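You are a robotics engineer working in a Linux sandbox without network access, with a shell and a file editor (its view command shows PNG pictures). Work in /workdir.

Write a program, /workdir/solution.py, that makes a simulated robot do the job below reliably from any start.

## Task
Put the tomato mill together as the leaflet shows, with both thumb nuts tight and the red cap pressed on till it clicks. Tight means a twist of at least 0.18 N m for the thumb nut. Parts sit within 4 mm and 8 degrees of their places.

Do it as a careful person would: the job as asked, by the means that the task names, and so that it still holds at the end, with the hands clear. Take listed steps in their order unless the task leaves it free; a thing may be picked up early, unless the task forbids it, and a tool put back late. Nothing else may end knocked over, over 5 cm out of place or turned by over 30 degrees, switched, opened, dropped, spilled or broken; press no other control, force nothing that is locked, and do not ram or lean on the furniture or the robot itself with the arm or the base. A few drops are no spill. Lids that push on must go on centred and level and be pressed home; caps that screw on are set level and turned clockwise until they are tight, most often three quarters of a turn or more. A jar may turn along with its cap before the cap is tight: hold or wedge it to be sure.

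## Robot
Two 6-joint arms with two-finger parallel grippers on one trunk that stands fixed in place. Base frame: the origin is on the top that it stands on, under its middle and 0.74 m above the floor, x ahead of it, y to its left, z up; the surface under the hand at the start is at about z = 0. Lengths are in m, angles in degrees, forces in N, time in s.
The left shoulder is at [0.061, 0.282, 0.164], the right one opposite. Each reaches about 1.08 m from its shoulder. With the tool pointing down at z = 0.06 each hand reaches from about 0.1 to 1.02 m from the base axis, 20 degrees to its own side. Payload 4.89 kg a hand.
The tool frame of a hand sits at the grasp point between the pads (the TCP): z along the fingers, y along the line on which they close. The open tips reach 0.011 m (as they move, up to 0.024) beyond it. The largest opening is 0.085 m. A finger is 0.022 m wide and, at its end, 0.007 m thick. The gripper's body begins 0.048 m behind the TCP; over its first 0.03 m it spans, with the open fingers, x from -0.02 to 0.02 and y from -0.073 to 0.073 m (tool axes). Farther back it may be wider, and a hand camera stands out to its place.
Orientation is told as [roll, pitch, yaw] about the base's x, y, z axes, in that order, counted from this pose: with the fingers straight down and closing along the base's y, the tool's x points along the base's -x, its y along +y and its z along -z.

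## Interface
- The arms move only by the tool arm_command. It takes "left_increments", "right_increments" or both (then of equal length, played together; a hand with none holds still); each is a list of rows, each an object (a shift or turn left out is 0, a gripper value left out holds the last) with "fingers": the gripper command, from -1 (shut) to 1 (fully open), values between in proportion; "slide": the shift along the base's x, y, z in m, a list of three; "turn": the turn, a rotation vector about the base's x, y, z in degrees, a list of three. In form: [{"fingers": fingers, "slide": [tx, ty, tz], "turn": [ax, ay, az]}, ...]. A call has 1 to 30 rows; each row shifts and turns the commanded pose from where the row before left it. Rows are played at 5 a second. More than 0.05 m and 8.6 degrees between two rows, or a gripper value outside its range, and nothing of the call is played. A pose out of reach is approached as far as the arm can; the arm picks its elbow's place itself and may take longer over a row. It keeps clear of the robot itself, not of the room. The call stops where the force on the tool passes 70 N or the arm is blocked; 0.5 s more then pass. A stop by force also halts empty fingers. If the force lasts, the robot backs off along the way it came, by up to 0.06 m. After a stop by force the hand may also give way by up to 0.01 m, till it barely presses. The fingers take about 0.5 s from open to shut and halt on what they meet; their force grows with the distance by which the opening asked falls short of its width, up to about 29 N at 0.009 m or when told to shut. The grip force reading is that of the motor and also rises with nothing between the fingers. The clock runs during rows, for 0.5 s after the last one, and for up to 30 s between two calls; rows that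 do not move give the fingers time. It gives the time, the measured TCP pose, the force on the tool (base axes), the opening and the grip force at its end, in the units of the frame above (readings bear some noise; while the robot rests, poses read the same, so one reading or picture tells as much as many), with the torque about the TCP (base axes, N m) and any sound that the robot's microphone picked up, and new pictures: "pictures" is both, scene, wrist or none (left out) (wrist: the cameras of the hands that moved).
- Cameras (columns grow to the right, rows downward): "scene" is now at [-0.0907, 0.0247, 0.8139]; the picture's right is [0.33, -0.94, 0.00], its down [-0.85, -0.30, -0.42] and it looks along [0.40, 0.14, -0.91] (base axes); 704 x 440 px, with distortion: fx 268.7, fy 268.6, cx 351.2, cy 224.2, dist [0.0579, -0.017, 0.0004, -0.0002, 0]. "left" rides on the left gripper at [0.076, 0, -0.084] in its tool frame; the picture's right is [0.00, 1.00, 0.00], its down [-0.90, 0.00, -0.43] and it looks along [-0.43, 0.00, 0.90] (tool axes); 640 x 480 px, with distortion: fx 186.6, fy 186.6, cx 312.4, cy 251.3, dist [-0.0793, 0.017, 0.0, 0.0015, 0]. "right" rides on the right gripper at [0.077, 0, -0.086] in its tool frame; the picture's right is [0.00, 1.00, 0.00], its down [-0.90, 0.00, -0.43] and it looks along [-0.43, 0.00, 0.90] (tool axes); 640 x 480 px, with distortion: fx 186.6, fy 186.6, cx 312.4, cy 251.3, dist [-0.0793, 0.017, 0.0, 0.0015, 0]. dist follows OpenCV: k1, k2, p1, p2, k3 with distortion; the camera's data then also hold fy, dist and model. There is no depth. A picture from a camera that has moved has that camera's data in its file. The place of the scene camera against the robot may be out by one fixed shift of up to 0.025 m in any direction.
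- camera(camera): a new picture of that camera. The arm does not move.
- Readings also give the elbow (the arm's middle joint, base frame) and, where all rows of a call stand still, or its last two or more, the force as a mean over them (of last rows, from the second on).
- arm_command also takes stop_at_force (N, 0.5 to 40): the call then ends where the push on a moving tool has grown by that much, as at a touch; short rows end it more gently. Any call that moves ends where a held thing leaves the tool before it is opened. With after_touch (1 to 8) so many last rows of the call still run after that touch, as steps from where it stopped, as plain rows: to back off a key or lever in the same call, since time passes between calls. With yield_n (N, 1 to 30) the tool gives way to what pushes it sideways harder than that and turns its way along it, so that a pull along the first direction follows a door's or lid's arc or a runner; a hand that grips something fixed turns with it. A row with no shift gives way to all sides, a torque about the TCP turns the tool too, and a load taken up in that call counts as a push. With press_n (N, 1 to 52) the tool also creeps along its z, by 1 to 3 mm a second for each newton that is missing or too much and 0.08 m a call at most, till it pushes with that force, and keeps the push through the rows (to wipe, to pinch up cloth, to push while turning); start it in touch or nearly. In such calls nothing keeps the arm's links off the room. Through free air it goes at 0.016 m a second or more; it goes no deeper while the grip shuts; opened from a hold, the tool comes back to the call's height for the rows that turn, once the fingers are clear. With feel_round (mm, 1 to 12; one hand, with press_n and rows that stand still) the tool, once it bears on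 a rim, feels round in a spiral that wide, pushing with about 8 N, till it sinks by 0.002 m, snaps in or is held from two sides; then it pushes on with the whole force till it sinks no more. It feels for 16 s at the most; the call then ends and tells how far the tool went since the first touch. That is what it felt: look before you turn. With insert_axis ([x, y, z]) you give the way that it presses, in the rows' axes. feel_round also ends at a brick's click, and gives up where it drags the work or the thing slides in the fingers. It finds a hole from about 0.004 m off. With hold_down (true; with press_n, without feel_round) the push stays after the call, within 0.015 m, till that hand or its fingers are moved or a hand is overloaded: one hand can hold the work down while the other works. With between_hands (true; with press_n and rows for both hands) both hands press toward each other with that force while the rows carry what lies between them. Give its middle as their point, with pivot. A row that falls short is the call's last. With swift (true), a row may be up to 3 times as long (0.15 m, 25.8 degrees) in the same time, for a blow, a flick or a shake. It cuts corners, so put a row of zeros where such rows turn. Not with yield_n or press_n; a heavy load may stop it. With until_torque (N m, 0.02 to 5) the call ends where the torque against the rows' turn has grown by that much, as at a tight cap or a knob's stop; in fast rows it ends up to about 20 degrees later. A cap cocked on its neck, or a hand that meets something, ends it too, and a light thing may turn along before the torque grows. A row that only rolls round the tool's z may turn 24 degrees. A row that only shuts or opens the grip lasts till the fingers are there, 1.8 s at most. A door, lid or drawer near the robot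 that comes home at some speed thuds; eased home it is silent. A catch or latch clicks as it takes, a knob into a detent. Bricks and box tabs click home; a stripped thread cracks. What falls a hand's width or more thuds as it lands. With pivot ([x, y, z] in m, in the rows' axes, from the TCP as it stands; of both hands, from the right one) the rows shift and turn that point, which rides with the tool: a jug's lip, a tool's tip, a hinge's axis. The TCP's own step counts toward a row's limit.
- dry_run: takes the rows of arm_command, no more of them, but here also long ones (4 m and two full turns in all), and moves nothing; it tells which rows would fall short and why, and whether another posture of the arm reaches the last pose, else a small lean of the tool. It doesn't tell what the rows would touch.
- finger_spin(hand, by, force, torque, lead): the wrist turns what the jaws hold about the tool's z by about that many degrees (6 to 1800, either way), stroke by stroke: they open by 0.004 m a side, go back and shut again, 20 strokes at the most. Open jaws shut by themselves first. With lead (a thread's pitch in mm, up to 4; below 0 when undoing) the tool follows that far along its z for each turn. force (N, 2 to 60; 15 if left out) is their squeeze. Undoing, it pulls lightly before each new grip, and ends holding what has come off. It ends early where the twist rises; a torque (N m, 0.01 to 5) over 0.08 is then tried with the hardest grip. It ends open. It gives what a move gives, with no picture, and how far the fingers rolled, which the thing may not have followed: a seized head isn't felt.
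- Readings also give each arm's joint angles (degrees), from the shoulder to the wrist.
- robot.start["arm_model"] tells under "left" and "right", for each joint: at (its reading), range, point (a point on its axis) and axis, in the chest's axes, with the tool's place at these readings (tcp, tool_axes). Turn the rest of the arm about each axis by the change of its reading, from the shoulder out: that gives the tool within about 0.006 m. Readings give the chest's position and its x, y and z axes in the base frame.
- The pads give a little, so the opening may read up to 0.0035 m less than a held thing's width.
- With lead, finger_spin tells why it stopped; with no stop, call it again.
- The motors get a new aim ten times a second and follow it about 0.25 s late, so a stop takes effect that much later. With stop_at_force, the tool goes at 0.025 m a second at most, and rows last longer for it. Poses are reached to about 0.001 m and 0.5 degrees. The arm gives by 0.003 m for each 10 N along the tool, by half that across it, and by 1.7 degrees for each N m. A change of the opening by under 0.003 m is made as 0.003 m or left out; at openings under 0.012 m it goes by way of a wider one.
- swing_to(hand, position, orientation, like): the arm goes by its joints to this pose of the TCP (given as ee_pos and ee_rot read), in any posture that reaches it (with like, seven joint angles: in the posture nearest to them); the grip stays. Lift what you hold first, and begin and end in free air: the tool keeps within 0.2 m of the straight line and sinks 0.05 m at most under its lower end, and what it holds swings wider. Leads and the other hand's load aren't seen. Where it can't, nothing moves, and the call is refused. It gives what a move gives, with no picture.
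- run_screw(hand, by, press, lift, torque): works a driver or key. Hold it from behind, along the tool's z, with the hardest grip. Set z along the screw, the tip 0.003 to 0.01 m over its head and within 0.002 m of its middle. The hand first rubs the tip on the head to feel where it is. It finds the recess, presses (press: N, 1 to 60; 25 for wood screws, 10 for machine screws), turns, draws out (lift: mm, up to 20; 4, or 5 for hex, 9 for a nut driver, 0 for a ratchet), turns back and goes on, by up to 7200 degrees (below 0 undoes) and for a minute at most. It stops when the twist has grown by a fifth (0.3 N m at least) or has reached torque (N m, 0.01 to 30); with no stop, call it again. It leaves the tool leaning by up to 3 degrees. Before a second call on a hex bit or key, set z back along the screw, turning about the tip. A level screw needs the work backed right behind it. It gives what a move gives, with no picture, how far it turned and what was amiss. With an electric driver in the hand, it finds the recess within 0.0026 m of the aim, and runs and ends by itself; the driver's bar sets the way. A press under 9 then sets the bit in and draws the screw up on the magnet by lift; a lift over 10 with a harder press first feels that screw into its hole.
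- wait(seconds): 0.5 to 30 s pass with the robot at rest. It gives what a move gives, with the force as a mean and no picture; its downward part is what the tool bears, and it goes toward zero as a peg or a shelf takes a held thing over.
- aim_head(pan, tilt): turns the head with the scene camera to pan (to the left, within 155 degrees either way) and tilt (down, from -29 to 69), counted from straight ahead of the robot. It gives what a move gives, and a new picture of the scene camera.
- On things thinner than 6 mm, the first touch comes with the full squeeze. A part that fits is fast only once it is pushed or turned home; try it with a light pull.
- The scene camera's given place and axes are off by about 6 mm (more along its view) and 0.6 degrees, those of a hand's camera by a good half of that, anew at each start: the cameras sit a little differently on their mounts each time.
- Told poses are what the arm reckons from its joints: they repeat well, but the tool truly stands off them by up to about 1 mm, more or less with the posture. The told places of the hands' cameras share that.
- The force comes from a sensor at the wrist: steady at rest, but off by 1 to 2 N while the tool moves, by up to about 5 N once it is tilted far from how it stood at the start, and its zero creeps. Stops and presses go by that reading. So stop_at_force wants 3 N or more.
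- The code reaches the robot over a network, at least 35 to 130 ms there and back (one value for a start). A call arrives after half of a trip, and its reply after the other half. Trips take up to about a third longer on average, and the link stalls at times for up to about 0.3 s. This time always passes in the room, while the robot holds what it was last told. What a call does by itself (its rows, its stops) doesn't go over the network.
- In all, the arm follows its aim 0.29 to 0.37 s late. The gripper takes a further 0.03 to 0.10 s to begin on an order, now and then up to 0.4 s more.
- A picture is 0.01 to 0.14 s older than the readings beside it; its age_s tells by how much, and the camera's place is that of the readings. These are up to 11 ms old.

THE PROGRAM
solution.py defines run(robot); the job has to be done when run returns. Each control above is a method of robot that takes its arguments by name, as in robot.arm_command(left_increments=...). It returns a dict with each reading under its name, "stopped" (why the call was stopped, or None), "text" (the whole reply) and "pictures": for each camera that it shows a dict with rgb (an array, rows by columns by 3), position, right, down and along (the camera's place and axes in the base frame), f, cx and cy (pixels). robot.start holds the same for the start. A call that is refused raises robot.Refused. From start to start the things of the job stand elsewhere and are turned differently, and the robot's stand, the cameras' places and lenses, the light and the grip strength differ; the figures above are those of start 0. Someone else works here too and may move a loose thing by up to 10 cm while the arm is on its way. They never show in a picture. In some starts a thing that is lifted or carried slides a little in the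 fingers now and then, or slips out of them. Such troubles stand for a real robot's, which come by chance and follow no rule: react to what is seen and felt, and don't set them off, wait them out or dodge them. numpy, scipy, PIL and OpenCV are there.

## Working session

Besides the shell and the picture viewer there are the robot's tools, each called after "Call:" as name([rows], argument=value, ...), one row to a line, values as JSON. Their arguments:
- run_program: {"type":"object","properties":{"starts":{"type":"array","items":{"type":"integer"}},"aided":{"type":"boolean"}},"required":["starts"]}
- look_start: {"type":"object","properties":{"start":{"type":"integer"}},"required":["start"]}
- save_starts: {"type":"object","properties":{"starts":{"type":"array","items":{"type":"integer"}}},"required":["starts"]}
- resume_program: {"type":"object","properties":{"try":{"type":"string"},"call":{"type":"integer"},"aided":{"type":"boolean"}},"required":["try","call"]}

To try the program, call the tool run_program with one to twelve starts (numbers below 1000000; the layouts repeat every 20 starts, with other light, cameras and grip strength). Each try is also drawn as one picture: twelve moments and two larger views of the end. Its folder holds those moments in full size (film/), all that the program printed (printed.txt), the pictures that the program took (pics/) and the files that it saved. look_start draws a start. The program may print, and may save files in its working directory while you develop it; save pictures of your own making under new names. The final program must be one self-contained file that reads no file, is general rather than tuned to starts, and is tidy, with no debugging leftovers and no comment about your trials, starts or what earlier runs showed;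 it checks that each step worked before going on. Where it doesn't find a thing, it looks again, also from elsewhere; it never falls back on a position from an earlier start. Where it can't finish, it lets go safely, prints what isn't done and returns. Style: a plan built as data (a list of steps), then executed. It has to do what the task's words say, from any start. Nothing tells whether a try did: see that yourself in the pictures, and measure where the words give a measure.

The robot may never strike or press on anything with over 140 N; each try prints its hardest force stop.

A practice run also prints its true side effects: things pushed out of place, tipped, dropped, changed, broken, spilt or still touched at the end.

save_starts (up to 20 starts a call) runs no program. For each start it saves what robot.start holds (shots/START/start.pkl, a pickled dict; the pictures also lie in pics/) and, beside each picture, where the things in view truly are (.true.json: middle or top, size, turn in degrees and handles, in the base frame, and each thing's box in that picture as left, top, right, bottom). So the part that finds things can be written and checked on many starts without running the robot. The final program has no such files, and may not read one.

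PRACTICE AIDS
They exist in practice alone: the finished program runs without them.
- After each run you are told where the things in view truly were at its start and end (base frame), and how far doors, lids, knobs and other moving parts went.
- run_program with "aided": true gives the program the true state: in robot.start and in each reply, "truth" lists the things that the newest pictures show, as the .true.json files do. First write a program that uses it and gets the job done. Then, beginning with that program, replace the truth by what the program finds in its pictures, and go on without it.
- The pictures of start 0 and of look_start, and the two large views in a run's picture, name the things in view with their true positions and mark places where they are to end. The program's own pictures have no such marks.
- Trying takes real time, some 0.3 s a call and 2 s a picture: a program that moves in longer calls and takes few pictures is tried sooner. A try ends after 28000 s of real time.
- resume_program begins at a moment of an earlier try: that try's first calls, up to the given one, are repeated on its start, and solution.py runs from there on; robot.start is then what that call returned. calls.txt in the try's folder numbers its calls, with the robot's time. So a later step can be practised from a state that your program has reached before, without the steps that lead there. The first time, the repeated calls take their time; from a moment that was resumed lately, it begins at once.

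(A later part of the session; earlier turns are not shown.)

```bash
cd /workdir; cut -c1-170 runs/036_start141/trace.txt | head -30; sed -n '6,16p' runs/036_start141/log.txt | cut -c1-220
```

```text
[137] fallen? nut at [ 324.35 -121.07   12.  ] views 3 -> [ 321.15 -122.46   16.  ] yaw 0.00 tilt 180.0 m0.62
[137] search first nut [ 321.15 -122.46   16.  ] yaw 0.00 tilt 180.0 m0.62
[137] grasp first nut left (0, 0, 10.5) turn 330 lean 180 cost 38.4 slant -0 depth -2.0 FALLEN
[140] recheck first nut [ 321.46 -122.8    16.  ] yaw 0.00 tilt 180.0 m0.71
[145] picked first nut opening 23.7 t=305 held [  0.85   0.   -15.8 ] yaw 90.00 tilt 180.0
   [147 t=314] stopped in row 17 (left hand): touch
[149] set_down first nut [ 319.83 -281.1    15.8 ] yaw -120.20 tilt 179.9 tool tilt 0
[161] fallen? nut at [ 321.35 -280.07   12.  ] views 3 -> [ 319.67 -280.8    15.83] yaw 95.16 tilt 177.8 m0.68
[161] search first nut [ 319.67 -280.8    15.83] yaw 95.16 tilt 177.8 m0.68
[161] grasp first nut left (0, 0, 10.5) turn 135 lean -144 cost 18.9 slant 34 depth 1.2 FALLEN
[164] recheck first nut [ 320.05 -280.75   15.83] yaw 95.16 tilt 177.8 m0.39
[169] picked first nut opening 24.4 t=362 held [  0.18  -0.   -14.29] yaw -135.08 tilt 144.0
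   [171 t=372] stopped in row 16 (left hand): touch
[173] set_down first nut [ 321.05 -279.06   14.54] yaw -120.07 tilt 90.1 tool tilt 54
[186] fallen? nut at [ 312.35 -280.07   12.  ] views 3 -> [ 321.17 -277.     11.96] yaw -160.00 tilt 90.0 m0.34
[196] fallen? nut at [ 699.35 -556.07   12.  ] views 2 -> [ 731.92 -529.71   16.71] yaw -20.00 tilt 110.0 m0.02
[211] fallen? nut at [ 699.35 -199.07   12.  ] views 2 -> [ 727.08 -215.31   11.96] yaw -40.08 tilt 90.0 m0.00
[217] fallen? nut at [567.35 -52.07  28.  ] views 3 -> [562.04 -45.79   0.  ] yaw 0.00 tilt 0.0 m0.63
[240] fallen? nut at [657.35 658.93  28.  ] views 3 -> [692.17 696.76  19.12] yaw -80.00 tilt 160.0 m0.00
[250] fallen? nut at [ 699.35 -220.07   28.  ] views 2 -> [ 745.54 -180.8    18.32] yaw -158.75 tilt 19.9 m0.06
[250] search first nut [ 321.17 -277.     11.96] yaw -160.00 tilt 90.0 m0.34
[250] grasp first nut left (0, 0, 10.5) turn 180 lean -63 cost 6.0 slant 27 depth 4.1 FALLEN
[259] recheck first nut [ 320.74 -277.63   11.96] yaw -160.00 tilt 90.0 m0.46
[264] picked first nut opening 23.2 t=646 held [ 13.43  -0.01 -24.91] yaw -179.94 tilt 63.1
   [266 t=653] stopped in row 17 (left hand): touch
[268] set_down first nut [ 279.47 -277.43    2.11] yaw -179.83 tilt 0.6 tool tilt 63
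[281] fallen? nut at [ 279.35 -277.07   12.  ] views 3 -> [ 279.35 -277.72    0.  ] yaw 0.00 tilt 0.0 m0.72
[281] search first nut [ 279.35 -277.72    0.  ] yaw 0.00 tilt 0.0 m0.72
[281] grasp first nut left (0, 0, 10.5) turn 300 lean 0 cost 0.0 slant -0 depth 6.0
[284] recheck first nut [ 279.19 -278.02    0.  ] yaw 0.00 tilt 0.0 m0.69
132 282.5 l 25 d [  -4.54   22.16 -130.72] [   0.      0.   -174.59] at [339.7 -96.3 119.8] [-0.3, 0.0, -121.0] F [0.2, -0.4, 1.0] M [0.04, 0.01, 0.04] op 84.8 {}
134 284.7 l 7 d [-20.14   3.95   0.  ] [ 0.  0. 40.] at [319.2 -92.3 119.5] [0.1, 0.0, -81.1] F [-0.3, -0.5, 0.7] M [0.06, -0.06, 0.04] op 84.8 {}
136 290.2 l 23 d [-15.09 -52.24 -60.  ] [  0.   0. 130.] at [ 304.1 -144.4   59.4] [-0.2, 0.1, 49.0] F [-0.3, -0.8, 0.8] M [0.11, -0.03, 0.0] op 84.8 {}
138 296.7 l 1 d [0. 0. 0.] [0. 0. 0.] at [ 304.2 -144.5   59.3] [-0.2, 0.1, 48.9] F [-0.4, -0.6, 0.6] M [0.09, -0.04, 0.0] op 32.8 {}
139 298.2 l 4 d [16.52 21.21 20.72] [ -0.    -0.   -18.89] at [ 320.7 -122.9   80.2] [0.0, 0.0, 29.9] F [-0.1, -0.6, 0.5] M [0.11, -0.03, 0.02] op 32.8 {}
141 299.2 l 1 d [1. 0. 0.] [0. 0. 0.] at [ 321.7 -122.8   80.3] [0.0, 0.0, 29.9] F [-0.1, -0.8, 1.0] M [0.13, -0.02, 0.02] op 32.8 {}
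142 301.9 l 10 d [ -0.24  -0.   -48.85] [0. 0. 0.] at [ 322.2 -123.3   30.8] [0.0, 0.0, 29.9] F [0.7, -0.7, 1.0] M [0.1, 0.1, 0.03] op 32.8 {'stop_at_force': 5}
143 302.8 l 1 d [-1.  0.  1.] [0. 0. 0.] at [ 320.9 -123.6   31.8] [0.0, 0.0, 29.9] F [-0.2, -0.9, 0.4] M [0.11, -0.04, 0.01] op 32.8 {}
144 303.9 l 1 d [0. 0. 0.] [0. 0. 0.] at [ 321.  -123.7   31.8] [0.0, 0.0, 29.9] F [-0.3, -0.6, 0.7] M [0.08, -0.04, 0.02] op 23.7 {}
145 305.1 l 3 d [ 0.  0. 40.] [0. 0. 0.] at [ 320.8 -122.8   71.9] [-0.1, 0.0, 29.9] F [-0.3, -0.8, -0.3] M [0.1, -0.04, 0.01] op 23.7 {}
146 310.1 l 14 d [  -1.33 -156.8   -10.35] [  0.   -0.  -90.1] at [ 318.7 -280.2   61.4] [0.1, 0.1, -60.1] F [-0.6, -0.4, 0.1] M [0.06, -0.09, 0.02] op 23.7 {}
```

```bash
cd /workdir; ls; cat dev/build.sh; wc -l src/*.py; awk 'length>126' src/*.py | head
```

```text
bak
dev
pics
runs
shots
solution.py
src
start0
v
#!/bin/bash
cd /workdir && cat src/[a-z]_*.py > ${1:-dev/sol.py}
   91 src/a_head.py
   87 src/b_kin.py
  219 src/c_shapes.py
  218 src/d_view.py
  263 src/d_zfind.py
  235 src/e_arm.py
  254 src/f_cell.py
  285 src/g_take.py
  223 src/h_seat.py
  102 src/i_plan.py
 1977 total
```

```bash
cd /workdir; cat src/i_plan.py
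```

```text
# ---------------------------------------------------------------- the plan

SIEVE = Part("sieve", (0, 0, 70), 9)
PADDLE = Part("paddle", (0, 0, 74.5), 14.5, yaws=(0,))
SPRING = Part("spring", (0, 0, 97.5), 67.5, guide=143, reversible=True)
BRIDGE = Part("bridge", (0, 0, 130), 35, yaws=(0, 180))
FIRST_NUT = Part("first nut", (102, 0, 144), 10)
SECOND_NUT = Part("second nut", (-102, 0, 144), 10)
CRANK = Part("crank", (0, 0, 143.2), 22, yaws=(0,), guide=155)
CAP = Part("cap", (0, 0, 156), 9, clear=198, guide=162)
PARTS = (SIEVE, PADDLE, SPRING, BRIDGE, FIRST_NUT, SECOND_NUT, CRANK, CAP)


def look_over_table(cell, parts):
    cell.survey([part.name for part in parts])


def stand_clear(cell, parts):
    """Take the hands away, after a last look at the parts that show."""
    views = cell.look_round(cell.things["bowl"].middle)
    astray = [part.name for part in parts if not on_seat(cell, part, views, cell.height(part.name))]
    for arm in cell.arms.values():
        arm.park()
    if astray:
        raise Trouble("not seen in place: " + ", ".join(astray))


@dataclass
class Step:
    words: str
    action: Callable
    subject: object
    tries: int = 8


PLAN = [Step("look over the table", look_over_table, PARTS, 3),
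        Step("lay the sieve plate in the bowl", seat_part, SIEVE),
        Step("stand the paddle in the sieve plate", seat_part, PADDLE),
        Step("put the spring over the shaft", seat_part, SPRING),
        Step("lay the bridge over the shaft and the studs", seat_part, BRIDGE),
        Step("put the first thumb nut on its stud", seat_part, FIRST_NUT),
        Step("tighten the first thumb nut", tighten, FIRST_NUT, 5),
        Step("put the second thumb nut on its stud", seat_part, SECOND_NUT),
        Step("tighten the second thumb nut", tighten, SECOND_NUT, 5),
        Step("put the crank on the shaft", seat_part, CRANK),
        Step("put the cap on the shaft", seat_part, CAP),
        Step("press the cap till it clicks", press_home, CAP, 5),
        Step("look the mill over and stand clear", stand_clear, (BRIDGE, FIRST_NUT, SECOND_NUT, CRANK, CAP), 1)]


def recover(cell):
    """Get the hands empty and up in the clear, and the mill in sight."""
    for arm in cell.arms.values():
        if arm.load:
            arm.slide(UP * 0.03, 0.01)
        elif not arm.parked and arm.aim[2, 3] < 0.22:
            arm.fingers(min(arm.read("opening") + 0.012, WIDEST))
            withdraw(arm)
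    if cell.mill_in_doubt:
        cell.locate_mill(cell.look_round(cell.things["bowl"].middle))
    for arm in cell.arms.values():
        if arm.load:
            set_down(cell, arm)


def carry_out(cell, step):
    """Do a step, trying again after trouble. True once it is done."""
    cell.failed_grasps = []
    for attempt in range(step.tries):
        try:
            if attempt:
                recover(cell)
            step.action(cell, step.subject)
            return True
        except Trouble as trouble:
            print(f"Trouble in '{step.words}': {trouble}.")
    return False


def let_go_safely(cell):
    """Leave the hands empty and clear; a part with no free place is lowered onto what lies under it."""
    with suppress(Trouble):
        recover(cell)
    for arm in cell.arms.values():
        with suppress(Trouble):
            if arm.load:
                arm.lower(0.02, 0.004, 3)
                let_go(cell, arm)
            if not arm.parked:
                withdraw(arm)


def run(robot):
    cell = Cell(robot)
    for number, step in enumerate(PLAN):
        if not carry_out(cell, step):
            let_go_safely(cell)
            print("Not done: " + "; ".join(left.words for left in PLAN[number:]) + ".")
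            return
    print("The tomato mill is put together.")
```

```bash
cd /workdir; dev/build.sh solution.py; cat src/a_head.py src/f_cell.py
```

```text
"""Put the tomato mill together.

The hand cameras find the bowl and the parts by fitting their known shapes to the pictures. One arm works at a time.
Each part is taken, measured in the fingers against its seat, let down by touch and then seen to be there. The thumb
nuts are spun down till they bear the twist and the cap is pressed till it clicks. PLAN, at the end, lists the steps.

Poses are 4 x 4 frames in m; angles are in degrees.
"""
import heapq
from contextlib import suppress
from dataclasses import dataclass, replace
from functools import cached_property
from itertools import compress, cycle, islice, product
from typing import Callable

import cv2
import numpy as np
from scipy.ndimage import gaussian_filter1d
from scipy.spatial.transform import Rotation

UP = np.array([0.0, 0.0, 1.0])
FINGERS_DOWN = np.diag([-1.0, 1.0, -1.0])


class Trouble(Exception):
    """Something did not go as meant; the step may be tried again."""


class NoWay(Trouble):
    """An arm has no clear way to where it should go, and has stayed where it was."""


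def unit(v):
    return v / (np.linalg.norm(v, axis=-1, keepdims=True) + 1e-12)


def wrap(degrees):
    return (degrees + 180.0) % 360.0 - 180.0


def spin(axis, degrees):
    return Rotation.from_rotvec(np.asarray(axis, float) * degrees, degrees=True).as_matrix()


def pose(position=(0, 0, 0), axes=np.eye(3)):
    frame = np.eye(4)
    frame[:3, :3], frame[:3, 3] = axes, position
    return frame


def shifted(frame, by):
    return pose(frame[:3, 3] + by, frame[:3, :3])


def raised(frame, by):
    return shifted(frame, UP * by)


def carry(frame, points):
    """Points given in a frame, in the frame's parent."""
    return np.asarray(points) @ frame[:3, :3].T + frame[:3, 3]


def inverse(frame):
    return np.linalg.inv(frame)


def turn_between(a, b):
    """Rotation vector in degrees, base axes, from frame a to frame b."""
    return Rotation.from_matrix(b[:3, :3] @ a[:3, :3].T).as_rotvec(degrees=True)


def yaw_of(frame):
    """The frame's turn about the vertical, once its tilt is taken out."""
    return np.degrees(np.arctan2(frame[1, 0] - frame[0, 1], frame[0, 0] + frame[1, 1]))


def tilt_of(frame):
    return np.degrees(np.arccos(np.clip(frame[2, 2], -1, 1)))


def tool_axes(yaw, lean=0.0):
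    """Fingers down, the camera looking toward yaw; a lean tips the wrist back, to the camera's side."""
    return spin(UP, yaw) @ spin((0, 1, 0), -lean) @ FINGERS_DOWN


def straight(a, b, step=0.04, angle=8.0):
    """Poses along the straight way from a to b, one for each row."""
    slide, turn = b[:3, 3] - a[:3, 3], turn_between(a, b)
    rows = max(1, int(np.ceil(max(np.linalg.norm(slide) / step, np.linalg.norm(turn) / angle))))
    return [pose(a[:3, 3] + slide * t, spin(turn, t) @ a[:3, :3]) for t in np.arange(1, rows + 1) / rows]


# ---------------------------------------------------------------- knowing where things are

# Places high above the table from which a hand looks, as (x, y, yaw) for the left arm; each sweep takes the next set.
SWEEPS = (((0.42, 0.3, 0), (0.38, 0.02, 0), (0.3, -0.28, -60)),
          ((0.4, 0.55, 40), (0.48, 0.25, -90), (0.28, 0.05, -140), (0.45, -0.2, -20)),
          ((0.35, 0.45, -60), (0.5, 0.4, 60), (0.32, 0.1, 30), (0.35, -0.15, -120)))
SURE, LUGS_SEEN = 0.55, 0.45
BOWL_TO_SILL = 0.41
MOUNT_PLAY, MILL_PLAY = (0.005, 0.005, 0.005, 0.6, 0.6, 0.6), (0.004, 0.004, 0.001, 0, 0, 3)


def remount(views, mount):
    for view in views:
        view.set_mount(mount)
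    return views


def lug_merit(views, bowl, things=()):
    return merit(views, Thing("lugs", bowl.frame), [bowl, *things])


def turned_to_lugs(views, bowl, things=()):
    """The bowl turned about its axis to where the views show its lugs, if that is clearly better; its rim cannot tell."""
    frames = [bowl.frame @ pose(axes=spin(UP, yaw)) for yaw in range(-90, 90)]
    turned = Thing("bowl", best_poses(views, "lugs", frames, np.zeros((1, 3)), 1)[0])
    better = lug_merit(views, turned, things) > max(lug_merit(views, bowl, things) + 0.15, LUGS_SEEN)
    return fit(views, turned, MILL_PLAY, things)[0] if better else bowl


def fit_mount(views, bowl):
    """The bowl's pose and the camera's mount that go best with the views: first from where each alone shows the bowl."""
    slopes, places = [], []
    for view in remount(views, np.eye(4)):
        frame = bowl.frame
        for reach in (0.027, 0.007):
            frames = [raised(frame, z) for z in np.linspace(-reach, reach, 13)]
            frame = best_poses([view], "bowl", frames, lattice(reach, reach / 18).reshape(-1, 3), 1, 250)[0]
        slopes.append(np.c_[np.eye(3, 2), -view.told[:3, :3]])
        places.append(frame[:3, 3])
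    x, y, *shift = np.linalg.lstsq(np.vstack(slopes), np.concatenate(places), rcond=None)[0]
    bowl, mount = Thing("bowl", pose((x, y, 0), bowl.frame[:3, :3])), pose(shift)
    for radii in ((4, 3, 2, 1.5), (3, 2, 1.5, 1.5), (2, 1.5)):
        bowl, change = fit(remount(views, mount), bowl, (0.02, 0.02, 0, 0, 0, 5), radii=radii, mount=MOUNT_PLAY)
        mount = mount @ change
        bowl = turned_to_lugs(remount(views, mount), bowl)
    bowl.merit = merit(views, bowl, [])
    return bowl, mount


def kind_of(name):
    return "nut" if name.endswith("nut") else name


class Cell:
    """The robot, and where it believes the things to be."""

    def __init__(self, robot):
        self.robot, self.reply = robot, robot.start
        self.things, self.last_seen, self.fitted, self.failed_grasps = {}, {}, [], []
        self.mill_in_doubt, self.heard = False, ""
        self.arms = {side: Arm(self, side) for side in ("left", "right")}
        self.sweeps = {arm: cycle(SWEEPS) for arm in self.arms.values()}

    def call(self, name, **arguments):
        try:
            reply = getattr(self.robot, name)(**arguments)
        except self.robot.Refused as refusal:
            raise Trouble(f"{name} was refused: {refusal}")
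        if "left_ee_pos" in reply:
            self.reply = reply
        self.heard += str(reply.get("heard", ""))
        return reply

    def by_readiness(self):
        """The arms, the one that is out first."""
        return sorted(self.arms.values(), key=lambda arm: arm.parked)

    def lose(self, name):
        """Give up knowing where a thing is, but for a hint where to look."""
        if name in self.things:
            self.last_seen[name] = self.things.pop(name)

    def height(self, name):
        """How high a thing's origin lies in the bowl's frame, in mm."""
        return (self.things[name].frame - self.things["bowl"].frame)[2, 3] / MM

    def far_edge(self):
        """How far ahead an arm may reach: the window sill lies beyond."""
        return self.things["bowl"].frame[0, 3] + BOWL_TO_SILL if "bowl" in self.things else np.inf

    def table(self):
        """The middle and the reach of the region in which things are looked for."""
        return (self.things["bowl"].frame[:2, 3] + (0.02, 0), (0.35, 0.62)) if "bowl" in self.things else ((0.35, 0), 0.7)

    def obstacles(self, *but):
        return [thing for name, thing in self.things.items() if name not in but]

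    def pictures(self, arm, tools):
        """A view from each of the tool poses that the arm has a clear way to."""
        views = []
        for tool in tools:
            with suppress(NoWay):
                arm.go(tool, None if arm.load else WIDEST)
                views.append(arm.look())
        return views

    def sweep(self, arm):
        sign = arm.linkage.sign
        return self.pictures(arm, [pose((x, sign * y, 0.31), tool_axes(sign * yaw)) for x, y, yaw in next(self.sweeps[arm])])

    def look_round(self, place, lowest=0.25):
        """Views of a place from several sides, each from the lowest clear height, if possible with nothing in between."""
        def hidden(tool):
            line = np.linspace(carry(tool, CAMERA_AT), place, 40)[:-4]
            return any(thing.distance(line).min() < 0.004 for thing in self.obstacles())

        views = []
        for arm in self.by_readiness():
            tools = []
            for side in (-100, 0, 100):
                turned = [tool_axes(arm.linkage.bearing(place) + side + turn) for turn in (0, -30, 30)]
                stack = [pose(place * (1, 1, 0) + UP * z + axes[:, 0] * 0.03, axes)
                         for z in np.arange(lowest, 0.265, 0.03) for axes in turned]
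                clear = arm.room(stack, WIDEST, self.obstacles(), alone=True) > 0.008
                tools += sorted(compress(stack, clear), key=hidden)[:1]
            views += self.pictures(arm, tools)
            if len(views) > 1:
                break
        return views

    def spot(self, views, name, least=0.0):
        """Look for a thing in the views, unless it is known, and note its pose."""
        found = name not in self.things and find(views, kind_of(name), self.obstacles(), *self.table())
        if found and found.merit > least:
            self.things[name] = found
        return self.things.get(name)

    def get_bearings(self, views):
        """Note roughly where the bowl and the leaflet are; the camera may still be well off along its view."""
        def bowl_merit(mount):
            bowl = find(remount(views, mount), "bowl", [], *self.table())
            return bowl.merit if bowl else 0.0

        remount(views, max((pose((0, 0, off)) for off in (0, -0.012, 0.012)), key=bowl_merit))
        for name in ("bowl", "leaflet"):
            if not self.spot(views, name):
                raise Trouble(f"the {name} is not to be seen")

    def calibrate(self, arm):
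        """Find how a hand's camera truly sits, from three sides of the empty bowl."""
        bowl, tools = self.things["bowl"], []
        for yaw, height in ((-130, 0.2), (-40, 0.26), (50, 0.2)):
            axes = tool_axes(arm.linkage.sign * yaw)
            tools.append(pose(bowl.frame[:3, 3] + UP * height - axes[:, 0] * 0.03, axes))
        views = self.pictures(arm, tools)
        bowl, mount = fit_mount(views, bowl) if len(views) > 1 else (None, None)
        if not bowl or bowl.merit < 0.74 or lug_merit(views, bowl) < LUGS_SEEN:
            self.lose("bowl")
            raise Trouble("the pictures of the bowl do not agree")
        self.things["bowl"], arm.mount = bowl, mount
        return views

    def survey(self, names):
        """Look over the table with each hand, and note the bowl, the leaflet, the holders and the named parts."""
        for arm in self.arms.values():
            if not arm.parked:
                arm.slide(UP * max(0.34 - arm.aim[2, 3], 0))
        views = []
        for arm in (self.arms["right"], self.arms["left"]):
            high = self.sweep(arm)
            if not self.things.keys() >= {"bowl", "leaflet"}:
                self.get_bearings(high)
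            close = self.calibrate(arm)
            views += remount(close + high, arm.mount)
        self.things["leaflet"] = find(views, "leaflet", self.obstacles("leaflet"), *self.table()) or self.things["leaflet"]
        for least in (SURE, 0.0):
            for name in sorted(names, key=lambda name: -SHAPES[kind_of(name)].extent):
                self.spot(views, name, least)
                self.add_bridge_holder()
        self.spot(views, "paddle holder")

    def add_bridge_holder(self):
        """A bridge that lies off the table has its holder under it."""
        bridge = self.things.get("bridge")
        if bridge and bridge.lowest > 0.006:
            self.things["bridge holder"] = Thing("bridge holder", raised(bridge.frame, -bridge.frame[2, 3]))

    def recheck(self, views, name):
        """The thing's pose from close views: where it was, or else somewhere near."""
        thing = self.things[name]
        found = home_in(views, thing, self.obstacles(name), LOOKS[thing.kind].spread)
        if found.merit < SURE and as_laid_out(thing):
            other = find(views, thing.kind, self.obstacles(name), thing.middle, 0.15)
            found = other if other and other.merit > found.merit + 0.03 else found
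        if found.merit < (0.36 if as_laid_out(thing) else 0.22):
            self.lose(name)
            raise Trouble(f"the {name} is not where it was")
        self.things[name] = found
        return found

    def likely_places(self, views, looks):
        """Where on the table or in the mill the views show a patch like a part's, the likeliest place first."""
        found = patches(views, looks, self.obstacles(), *self.table(), ON_TABLE)
        if looks.compact:
            found += patches(views, looks, self.obstacles(), self.things["bowl"].middle, 0.12, IN_MILL)
        return [place for _, place in sorted(found, key=lambda patch: -patch[0])]

    def sightings(self, name):
        """What might be a lost part: looked for round its last place, then all over the table, and from close by."""
        kind, last, views, tried = kind_of(name), self.last_seen.get(name), [], []
        extent = SHAPES[kind].extent
        for arm in (None, *self.by_readiness()):
            if arm:
                views += self.sweep(arm)
            elif last:
                views = self.look_round(last.middle)
                if views and not LOOKS[kind].compact:
                    yield home_in(views, last, self.obstacles(), play_of(last))
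            fresh = [place for place in self.likely_places(views, LOOKS[kind])
                     if all(np.linalg.norm(place - old) > extent for old in tried)]
            for place in fresh[:2]:
                tried.append(place)
                yield find_fallen(self.look_round(place, min(place[2] + extent + 0.03, 0.25)), kind, self.obstacles(), place)

    def search(self, name):
        """Find a lost part, however it lies."""
        best = None
        for found in filter(None, self.sightings(name)):
            if found.merit > (best.merit if best else 0.28) and not any(map(found.overlaps, self.obstacles())):
                best = found
                if best.merit > 0.35:
                    break
        if not best:
            raise Trouble(f"the {name} is not to be found")
        self.things[name] = best

    def locate_mill(self, views):
        """Fit the bowl anew; the parts in it go along."""
        before = self.things["bowl"]
        bowl = views and home_in(views, before, self.obstacles("bowl"), MILL_PLAY)
        if bowl and bowl.merit < SURE:
            bowl = find(views, "bowl", self.obstacles("bowl", *self.fitted), before.middle, 0.25)
        self.mill_in_doubt = not bowl or bowl.merit < SURE
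        if self.mill_in_doubt:
            raise Trouble("the bowl is not where it was")
        if "bridge" not in self.fitted:
            bowl = turned_to_lugs(views, bowl, self.obstacles("bowl"))
        if abs(wrap(yaw_of(bowl.frame) - yaw_of(before.frame))) > 90:
            bowl.frame = bowl.frame @ pose(axes=spin(UP, 180))
        for name in self.fitted:
            self.things[name].frame = bowl.frame @ inverse(before.frame) @ self.things[name].frame
        self.things["bowl"] = bowl
```

```bash
cd /workdir; cat src/g_take.py
```

```text
# ---------------------------------------------------------------- taking hold of a part

@dataclass
class Part:
    """A part and its seat in the bowl's frame, in mm.

    entry: from how far over its seat it may touch; clear: the height at which it passes over the mill;
    yaws: the turns in which it fits; guide: the height at which it meets the paddle's shaft, if that guides it;
    reversible: it fits with either end up.
    """
    name: str
    seat: tuple
    entry: float
    clear: float = 180
    yaws: tuple = range(0, 360, 15)
    guide: float = None
    reversible: bool = False

    @property
    def kind(self):
        return kind_of(self.name)

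    @property
    def home_within(self):
        """How many mm short of its seat it may bear and still be past all that could catch it."""
        return np.clip(self.entry / 4, 2.5, 4)


@dataclass
class Grip:
    """In mm: where the pads take a part, how far the tips pass that place, and the part's width there.

    turns: the lines on which the fingers may close; leans: how far they may lean if the part is to be seated so;
    slack: how much wider than the part they open; floor: how far they keep off the table; price: against other grips.
    """
    at: tuple
    depth: float
    width: float
    turns: range = range(0, 360, 15)
    leans: float = 27
    slack: float = 20
    floor: float = 1.5
    price: float = 0

    @property
    def opening(self):
        return (self.width + self.slack) * MM

    def cramped(self):
        """The grip with less slack, with the tips higher up, and with both."""
        return [replace(self, slack=slack, floor=floor, price=self.price + price)
                for slack, floor, price in ((9, 1.5, 3), (20, 7.5, 4), (9, 7.5, 6), (9, 14.5, 6))]


ACROSS = range(0, 360, 180)
GRIPS = {"sieve": [Grip((0, 0, 12), 7, 22)],
         "paddle": [Grip((0, 0, 54), 14, 12.7)],
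         "spring": [Grip((0, 0, 21), 10, 20.4)],
         "bridge": [Grip((x, 0, 4), 7, 26, ACROSS, price=abs(x) // 17) for x in (0, -22, 22, -35, 35)],
         "nut": [Grip((0, 0, 10.5), 6, 23.8, leans=0)],
         "crank": [Grip((0, 0, 6), 4.5, 24, ACROSS, 18), Grip((68, 0, 28), 10, 24.6, leans=-1, price=1)],
         "cap": [Grip((0, 0, 8), 5.5, 21.6)]}
LEANS = range(-171, 181, 9)
LEAST_LEAN, MOST_LEAN, PUT_DOWN_TILTS = -63, 36, (18, 90, 180)
STEEP_ENOUGH = -np.cos(np.radians(65))
RETREAT = pose((0, 0, -0.05))


@dataclass
class Grasp:
    """A way to take a part: the tool's pose at the part, and the pose from which it comes in.

    turn and lean are told against the part; depth is how far the tips pass the grip's place.
    """
    grip: Grip
    turn: float
    lean: float
    tool: np.ndarray
    above: np.ndarray
    depth: float
    fallen: bool
    arm: Arm = None
    cost: float = 0.0

    @property
    def holds(self):
        """From the side the tips must pass the part's middle; from an end they need only reach its wall."""
        return self.depth > (0.001 if 20 < abs(self.lean) < 160 else -0.0025)

    @property
    def fit_to_seat(self):
        return not self.fallen and abs(self.lean) <= self.grip.leans

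    @property
    def tilt(self):
        """The least tilt with which the part can be put down from this grasp."""
        return max(self.lean - MOST_LEAN, LEAST_LEAN - self.lean, 0)

    @property
    def awkwardness(self):
        slant = tilt_of(self.tool @ pose(axes=FINGERS_DOWN))
        return np.hypot(self.lean, slant) / 17 + self.tilt / 12 + 3 * np.searchsorted(PUT_DOWN_TILTS, self.tilt)

    def near(self, other, distance, angle):
        return (np.linalg.norm((self.tool - other.tool)[:3, 3]) < distance
                and np.linalg.norm(turn_between(self.tool, other.tool)) < angle)


def lay_grasp(thing, grip, turn, lean):
    """The grasp as deep as the grip asks, but with the tips' lowest corner off the table."""
    pads = thing.frame @ pose(np.multiply(grip.at, MM), tool_axes(turn, lean))
    along, slant, fallen = pads[:3, 2], np.degrees(np.arcsin(-pads[2, 0])), not as_laid_out(thing)
    pads = shifted(pads, pads[:3, 0] * -0.006 * np.clip((slant + (lean if abs(lean) < 90 else slant)) / 54, -1, 1))
    corners = carry(pads, [(x, y * (grip.width * MM / 2 + 0.017), 0) for x in (-0.011, 0.011) for y in (-1, 1)])
    depth, floor = grip.depth * MM, grip.floor * MM + (thing.lowest if fallen and thing.lowest > 0.006 else 0)
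    if not fallen:
        depth = (carry(inverse(thing.frame), corners)[:, 2].min() - grip.at[2] * MM + depth) / np.cos(np.radians(lean))
    depth = min(depth, (corners[:, 2].min() - floor) / max(-along[2], 0.1))
    tool = shifted(pads, along * (depth - tip_reach(grip.width * MM)))
    cloud = carry(inverse(pads), carry(thing.frame, thing.shape.cloud))
    nearest = cloud[np.abs(cloud[:, 0]) < 0.04, 2].min()
    back = max(depth + 0.024 - nearest, (0.08 - tool[2, 3]) / max(-along[2], 0.6))
    return Grasp(grip, turn, lean, tool, shifted(tool, -along * back), depth, fallen)


def strain(arm, tools):
    """A price for turning the wrist far from its middle."""
    turns = [yaw_of(tool @ pose(axes=FINGERS_DOWN)) - arm.linkage.bearing(tool[:3, 3]) for tool in tools]
    return np.abs(wrap(np.array(turns))) / 180


def best_seat(cell, arm, part, held, grip):
    """The roomiest tool pose that seats the part, held so; None if there is none."""
    bowl = cell.things["bowl"].frame
    tools = np.array([bowl @ pose(np.multiply(part.seat, MM), spin(UP, yaw)) @ inverse(held) for yaw in part.yaws])
    tools = tools[strain(arm, tools) < 0.86]
    if not len(tools):
        return None
    opening, others = grip.width * MM + 0.012, cell.obstacles(part.name)
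    room = np.min([arm.room([raised(tool, z) for tool in tools], opening, others, alone=True) for z in (0, 0.1)], axis=0)
    best = np.argmin(strain(arm, tools) + 2 * np.maximum(1 - room / 0.01, 0) + 9 * (room < 0.0005))
    return tools[best] if room[best] >= 0.0005 else None


def grasps(cell, thing, others, leans, cramped=False):
    """The clear ways to take hold of a part, the cheapest first; those like a way that failed cost more."""
    found, holders = [], [other for other in others if other.kind == f"{thing.kind} holder"]
    others = [other for other in others if other not in holders]
    grips = GRIPS[thing.kind]
    for grip in grips + [tight for usual in grips if cramped for tight in usual.cramped()]:
        options = [lay_grasp(thing, grip, turn, lean) for turn in grip.turns for lean in leans
                   if thing.frame[2, :3] @ tool_axes(turn, lean)[:, 2] < STEEP_ENOUGH]
        options = [option for option in options if option.holds and abs(option.tool[2, 1]) < 0.4]
        tools, opening = np.array([option.tool for option in options]), grip.opening
        for arm in cell.arms.values() if options else ():
            room = np.min([arm.room(stack, opening, others, alone=True) for stack in
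                           (tools, [option.above for option in options], [raised(tool, 0.04) for tool in tools])], axis=0)
            hand = arm.balls(tools, opening)
            snug = np.min([(near.distance(hand[..., :3]) - hand[..., 3]).min(1) for near in (thing, *holders)], axis=0)
            clear = (room > 0.002) & (snug > 0.0005)
            costs = strain(arm, tools) + 4 * np.maximum(1 - room / 0.02, 0) + 1.5 * arm.parked + grip.price
            for option, cost in zip(compress(options, clear), costs[clear]):
                cost += sum(1 + 3 * option.near(failed, 0.03, 40) for failed in cell.failed_grasps if failed.arm is arm)
                found.append(replace(option, arm=arm, cost=cost + option.awkwardness))
    return sorted(found, key=lambda grasp: grasp.cost)


def seatable(cell, part, thing, options):
    """The first of the grasps with which the part can go straight to its seat."""
    for grasp in [option for option in options if option.fit_to_seat][:25]:
        if best_seat(cell, grasp.arm, part, inverse(grasp.tool) @ thing.frame, grasp.grip) is not None:
            return grasp
    return None


def choose_grasp(cell, part):
    thing = cell.things[part.name]
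    lies = [thing, thing.upended()] if part.reversible and not as_laid_out(thing) else [thing]
    for cramped in (True,) if cell.failed_grasps else (False, True):
        thing, options = min(((lie, grasps(cell, lie, cell.obstacles(part.name), LEANS, cramped)) for lie in lies),
                             key=lambda choice: choice[1][0].cost if choice[1] else np.inf)
        if options:
            break
    else:
        cell.lose(part.name)
        raise Trouble(f"no hand can take the {part.name}")
    cell.things[part.name] = thing
    direct = seatable(cell, part, thing, options)
    return direct if direct and direct.cost < options[0].cost + 6 else options[0]


def approach(cell, part):
    """Bring an open hand over the part and look at it closely. Gives the grasp that fits what it sees."""
    for _ in range(4):
        planned = choose_grasp(cell, part)
        cell.failed_grasps.append(planned)
        planned.arm.go(planned.above, planned.grip.opening)
        thing = cell.recheck([planned.arm.look()], part.name)
        grasp = replace(lay_grasp(thing, planned.grip, planned.turn, planned.lean), arm=planned.arm)
        if grasp.near(planned, 0.008, 8):
            return grasp
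        cell.failed_grasps.pop()
    raise Trouble(f"the {part.name} does not keep still")


def pick(cell, part):
    """Take the part up. Gives the arm that holds it."""
    grasp = approach(cell, part)
    arm, thing = grasp.arm, cell.things[part.name]
    arm.settle(grasp.above, 1)
    cell.lose(part.name)
    if not arm.slide((grasp.tool - arm.tool)[:3, 3], 0.005, stop_at_force=5):
        raise Trouble(f"the fingers met something at the {part.name}")
    arm.settle(grasp.tool, 1)
    arm.fingers(0)
    if not -0.004 < arm.read("opening") - grasp.grip.width * MM < 0.002:
        raise Trouble(f"the {part.name} is not between the fingers")
    held = inverse(arm.tool) @ thing.frame
    off_centre = carry(held, np.multiply(grasp.grip.at, MM))[1]
    arm.load, arm.part, arm.grasp = Thing(thing.kind, shifted(held, (0, -off_centre, 0))), part, grasp
    cell.failed_grasps.pop()
    if not arm.slide(UP * 0.04, 0.015):
        raise Trouble(f"the {part.name} did not come up")
    return arm


def let_go(cell, arm):
    cell.things[arm.part.name] = arm.held
    arm.load = None
    arm.fingers(arm.grasp.grip.width * MM + 0.012)


def promising(cell, part, thing):
    """Whether a part that lies so can be seated with the next grasp, or else be turned a quarter further upright."""
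    if as_laid_out(thing):
        return seatable(cell, part, thing, grasps(cell, thing, cell.obstacles(), (0,)))
    return any(grasp.tilt < tilt_of(thing.frame) - 80 for grasp in grasps(cell, thing, cell.obstacles(), LEANS)[:1])


def ways_to_put_down(cell, arm):
    """Tool poses that put the held part on a free patch of the table, the most upright first, each with the part's tilt."""
    part, grasp = arm.part, arm.grasp
    places = np.array([(x, y, 0) for x in np.arange(0.2, 0.56, 0.04) for y in np.arange(-0.4, 0.41, 0.04)])
    free = np.min([thing.distance(places + UP * z, 1) for thing in cell.obstacles() for z in (0.01, 0.12)], axis=0)
    price = np.linalg.norm(places - arm.tool[:3, 3], axis=1) * 0.1 - np.minimum(free - arm.load.shape.extent, 0.08)
    upright = min(LOOKS[part.kind].stances, key=lambda lie: lie[2, 3])
    for tilt, place in product((0, *PUT_DOWN_TILTS), places[np.argsort(price)][:60]):
        lie = resting(part.kind, np.copysign(tilt, grasp.lean), grasp.turn) if tilt else upright
        frames = np.array([pose(place, spin(UP, yaw)) for yaw in range(0, 360, 30)])
        tools = frames @ lie @ inverse(arm.load.frame)
        room = np.minimum(arm.room(tools, WIDEST, cell.obstacles(), arm.load),
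                          arm.room(tools @ RETREAT, WIDEST, cell.obstacles()))
        clear = (room >= 0.012) & (tools[:, 2, 2] < STEEP_ENOUGH)
        for k in np.argsort(strain(arm, tools)):
            if clear[k] and promising(cell, part, Thing(part.kind, frames[k] @ (lie if tilt > 45 else upright))):
                yield tools[k], tilt


def set_down(cell, arm):
    """Put the held part on the table for a better grasp. If it may not stand as meant, it has to be looked for anew."""
    for tool, tilt in islice(ways_to_put_down(cell, arm), 40):
        with suppress(NoWay):
            arm.go(raised(tool, 0.03))
            arm.slide(-UP * 0.05, 0.002, stop_at_force=3)
            touched_early = arm.tool[2, 3] > tool[2, 3] + 0.003
            let_go(cell, arm)
            arm.play([arm.aim @ RETREAT])
            if tilt or touched_early or arm.grasp.fallen:
                cell.lose(arm.part.name)
            return
    raise Trouble(f"there is no free place for the {arm.part.name}")


def fetch(cell, part):
    """Get the part into a hand, held so that it can go to its seat. Gives that arm."""
    for _ in range(5):
        if part.name not in cell.things:
            cell.search(part.name)
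        arm = pick(cell, part)
        if arm.grasp.fit_to_seat and best_seat(cell, arm, part, arm.load.frame, arm.grasp.grip) is not None:
            return arm
        set_down(cell, arm)
    raise Trouble(f"the {part.name} cannot be taken the right way")
```

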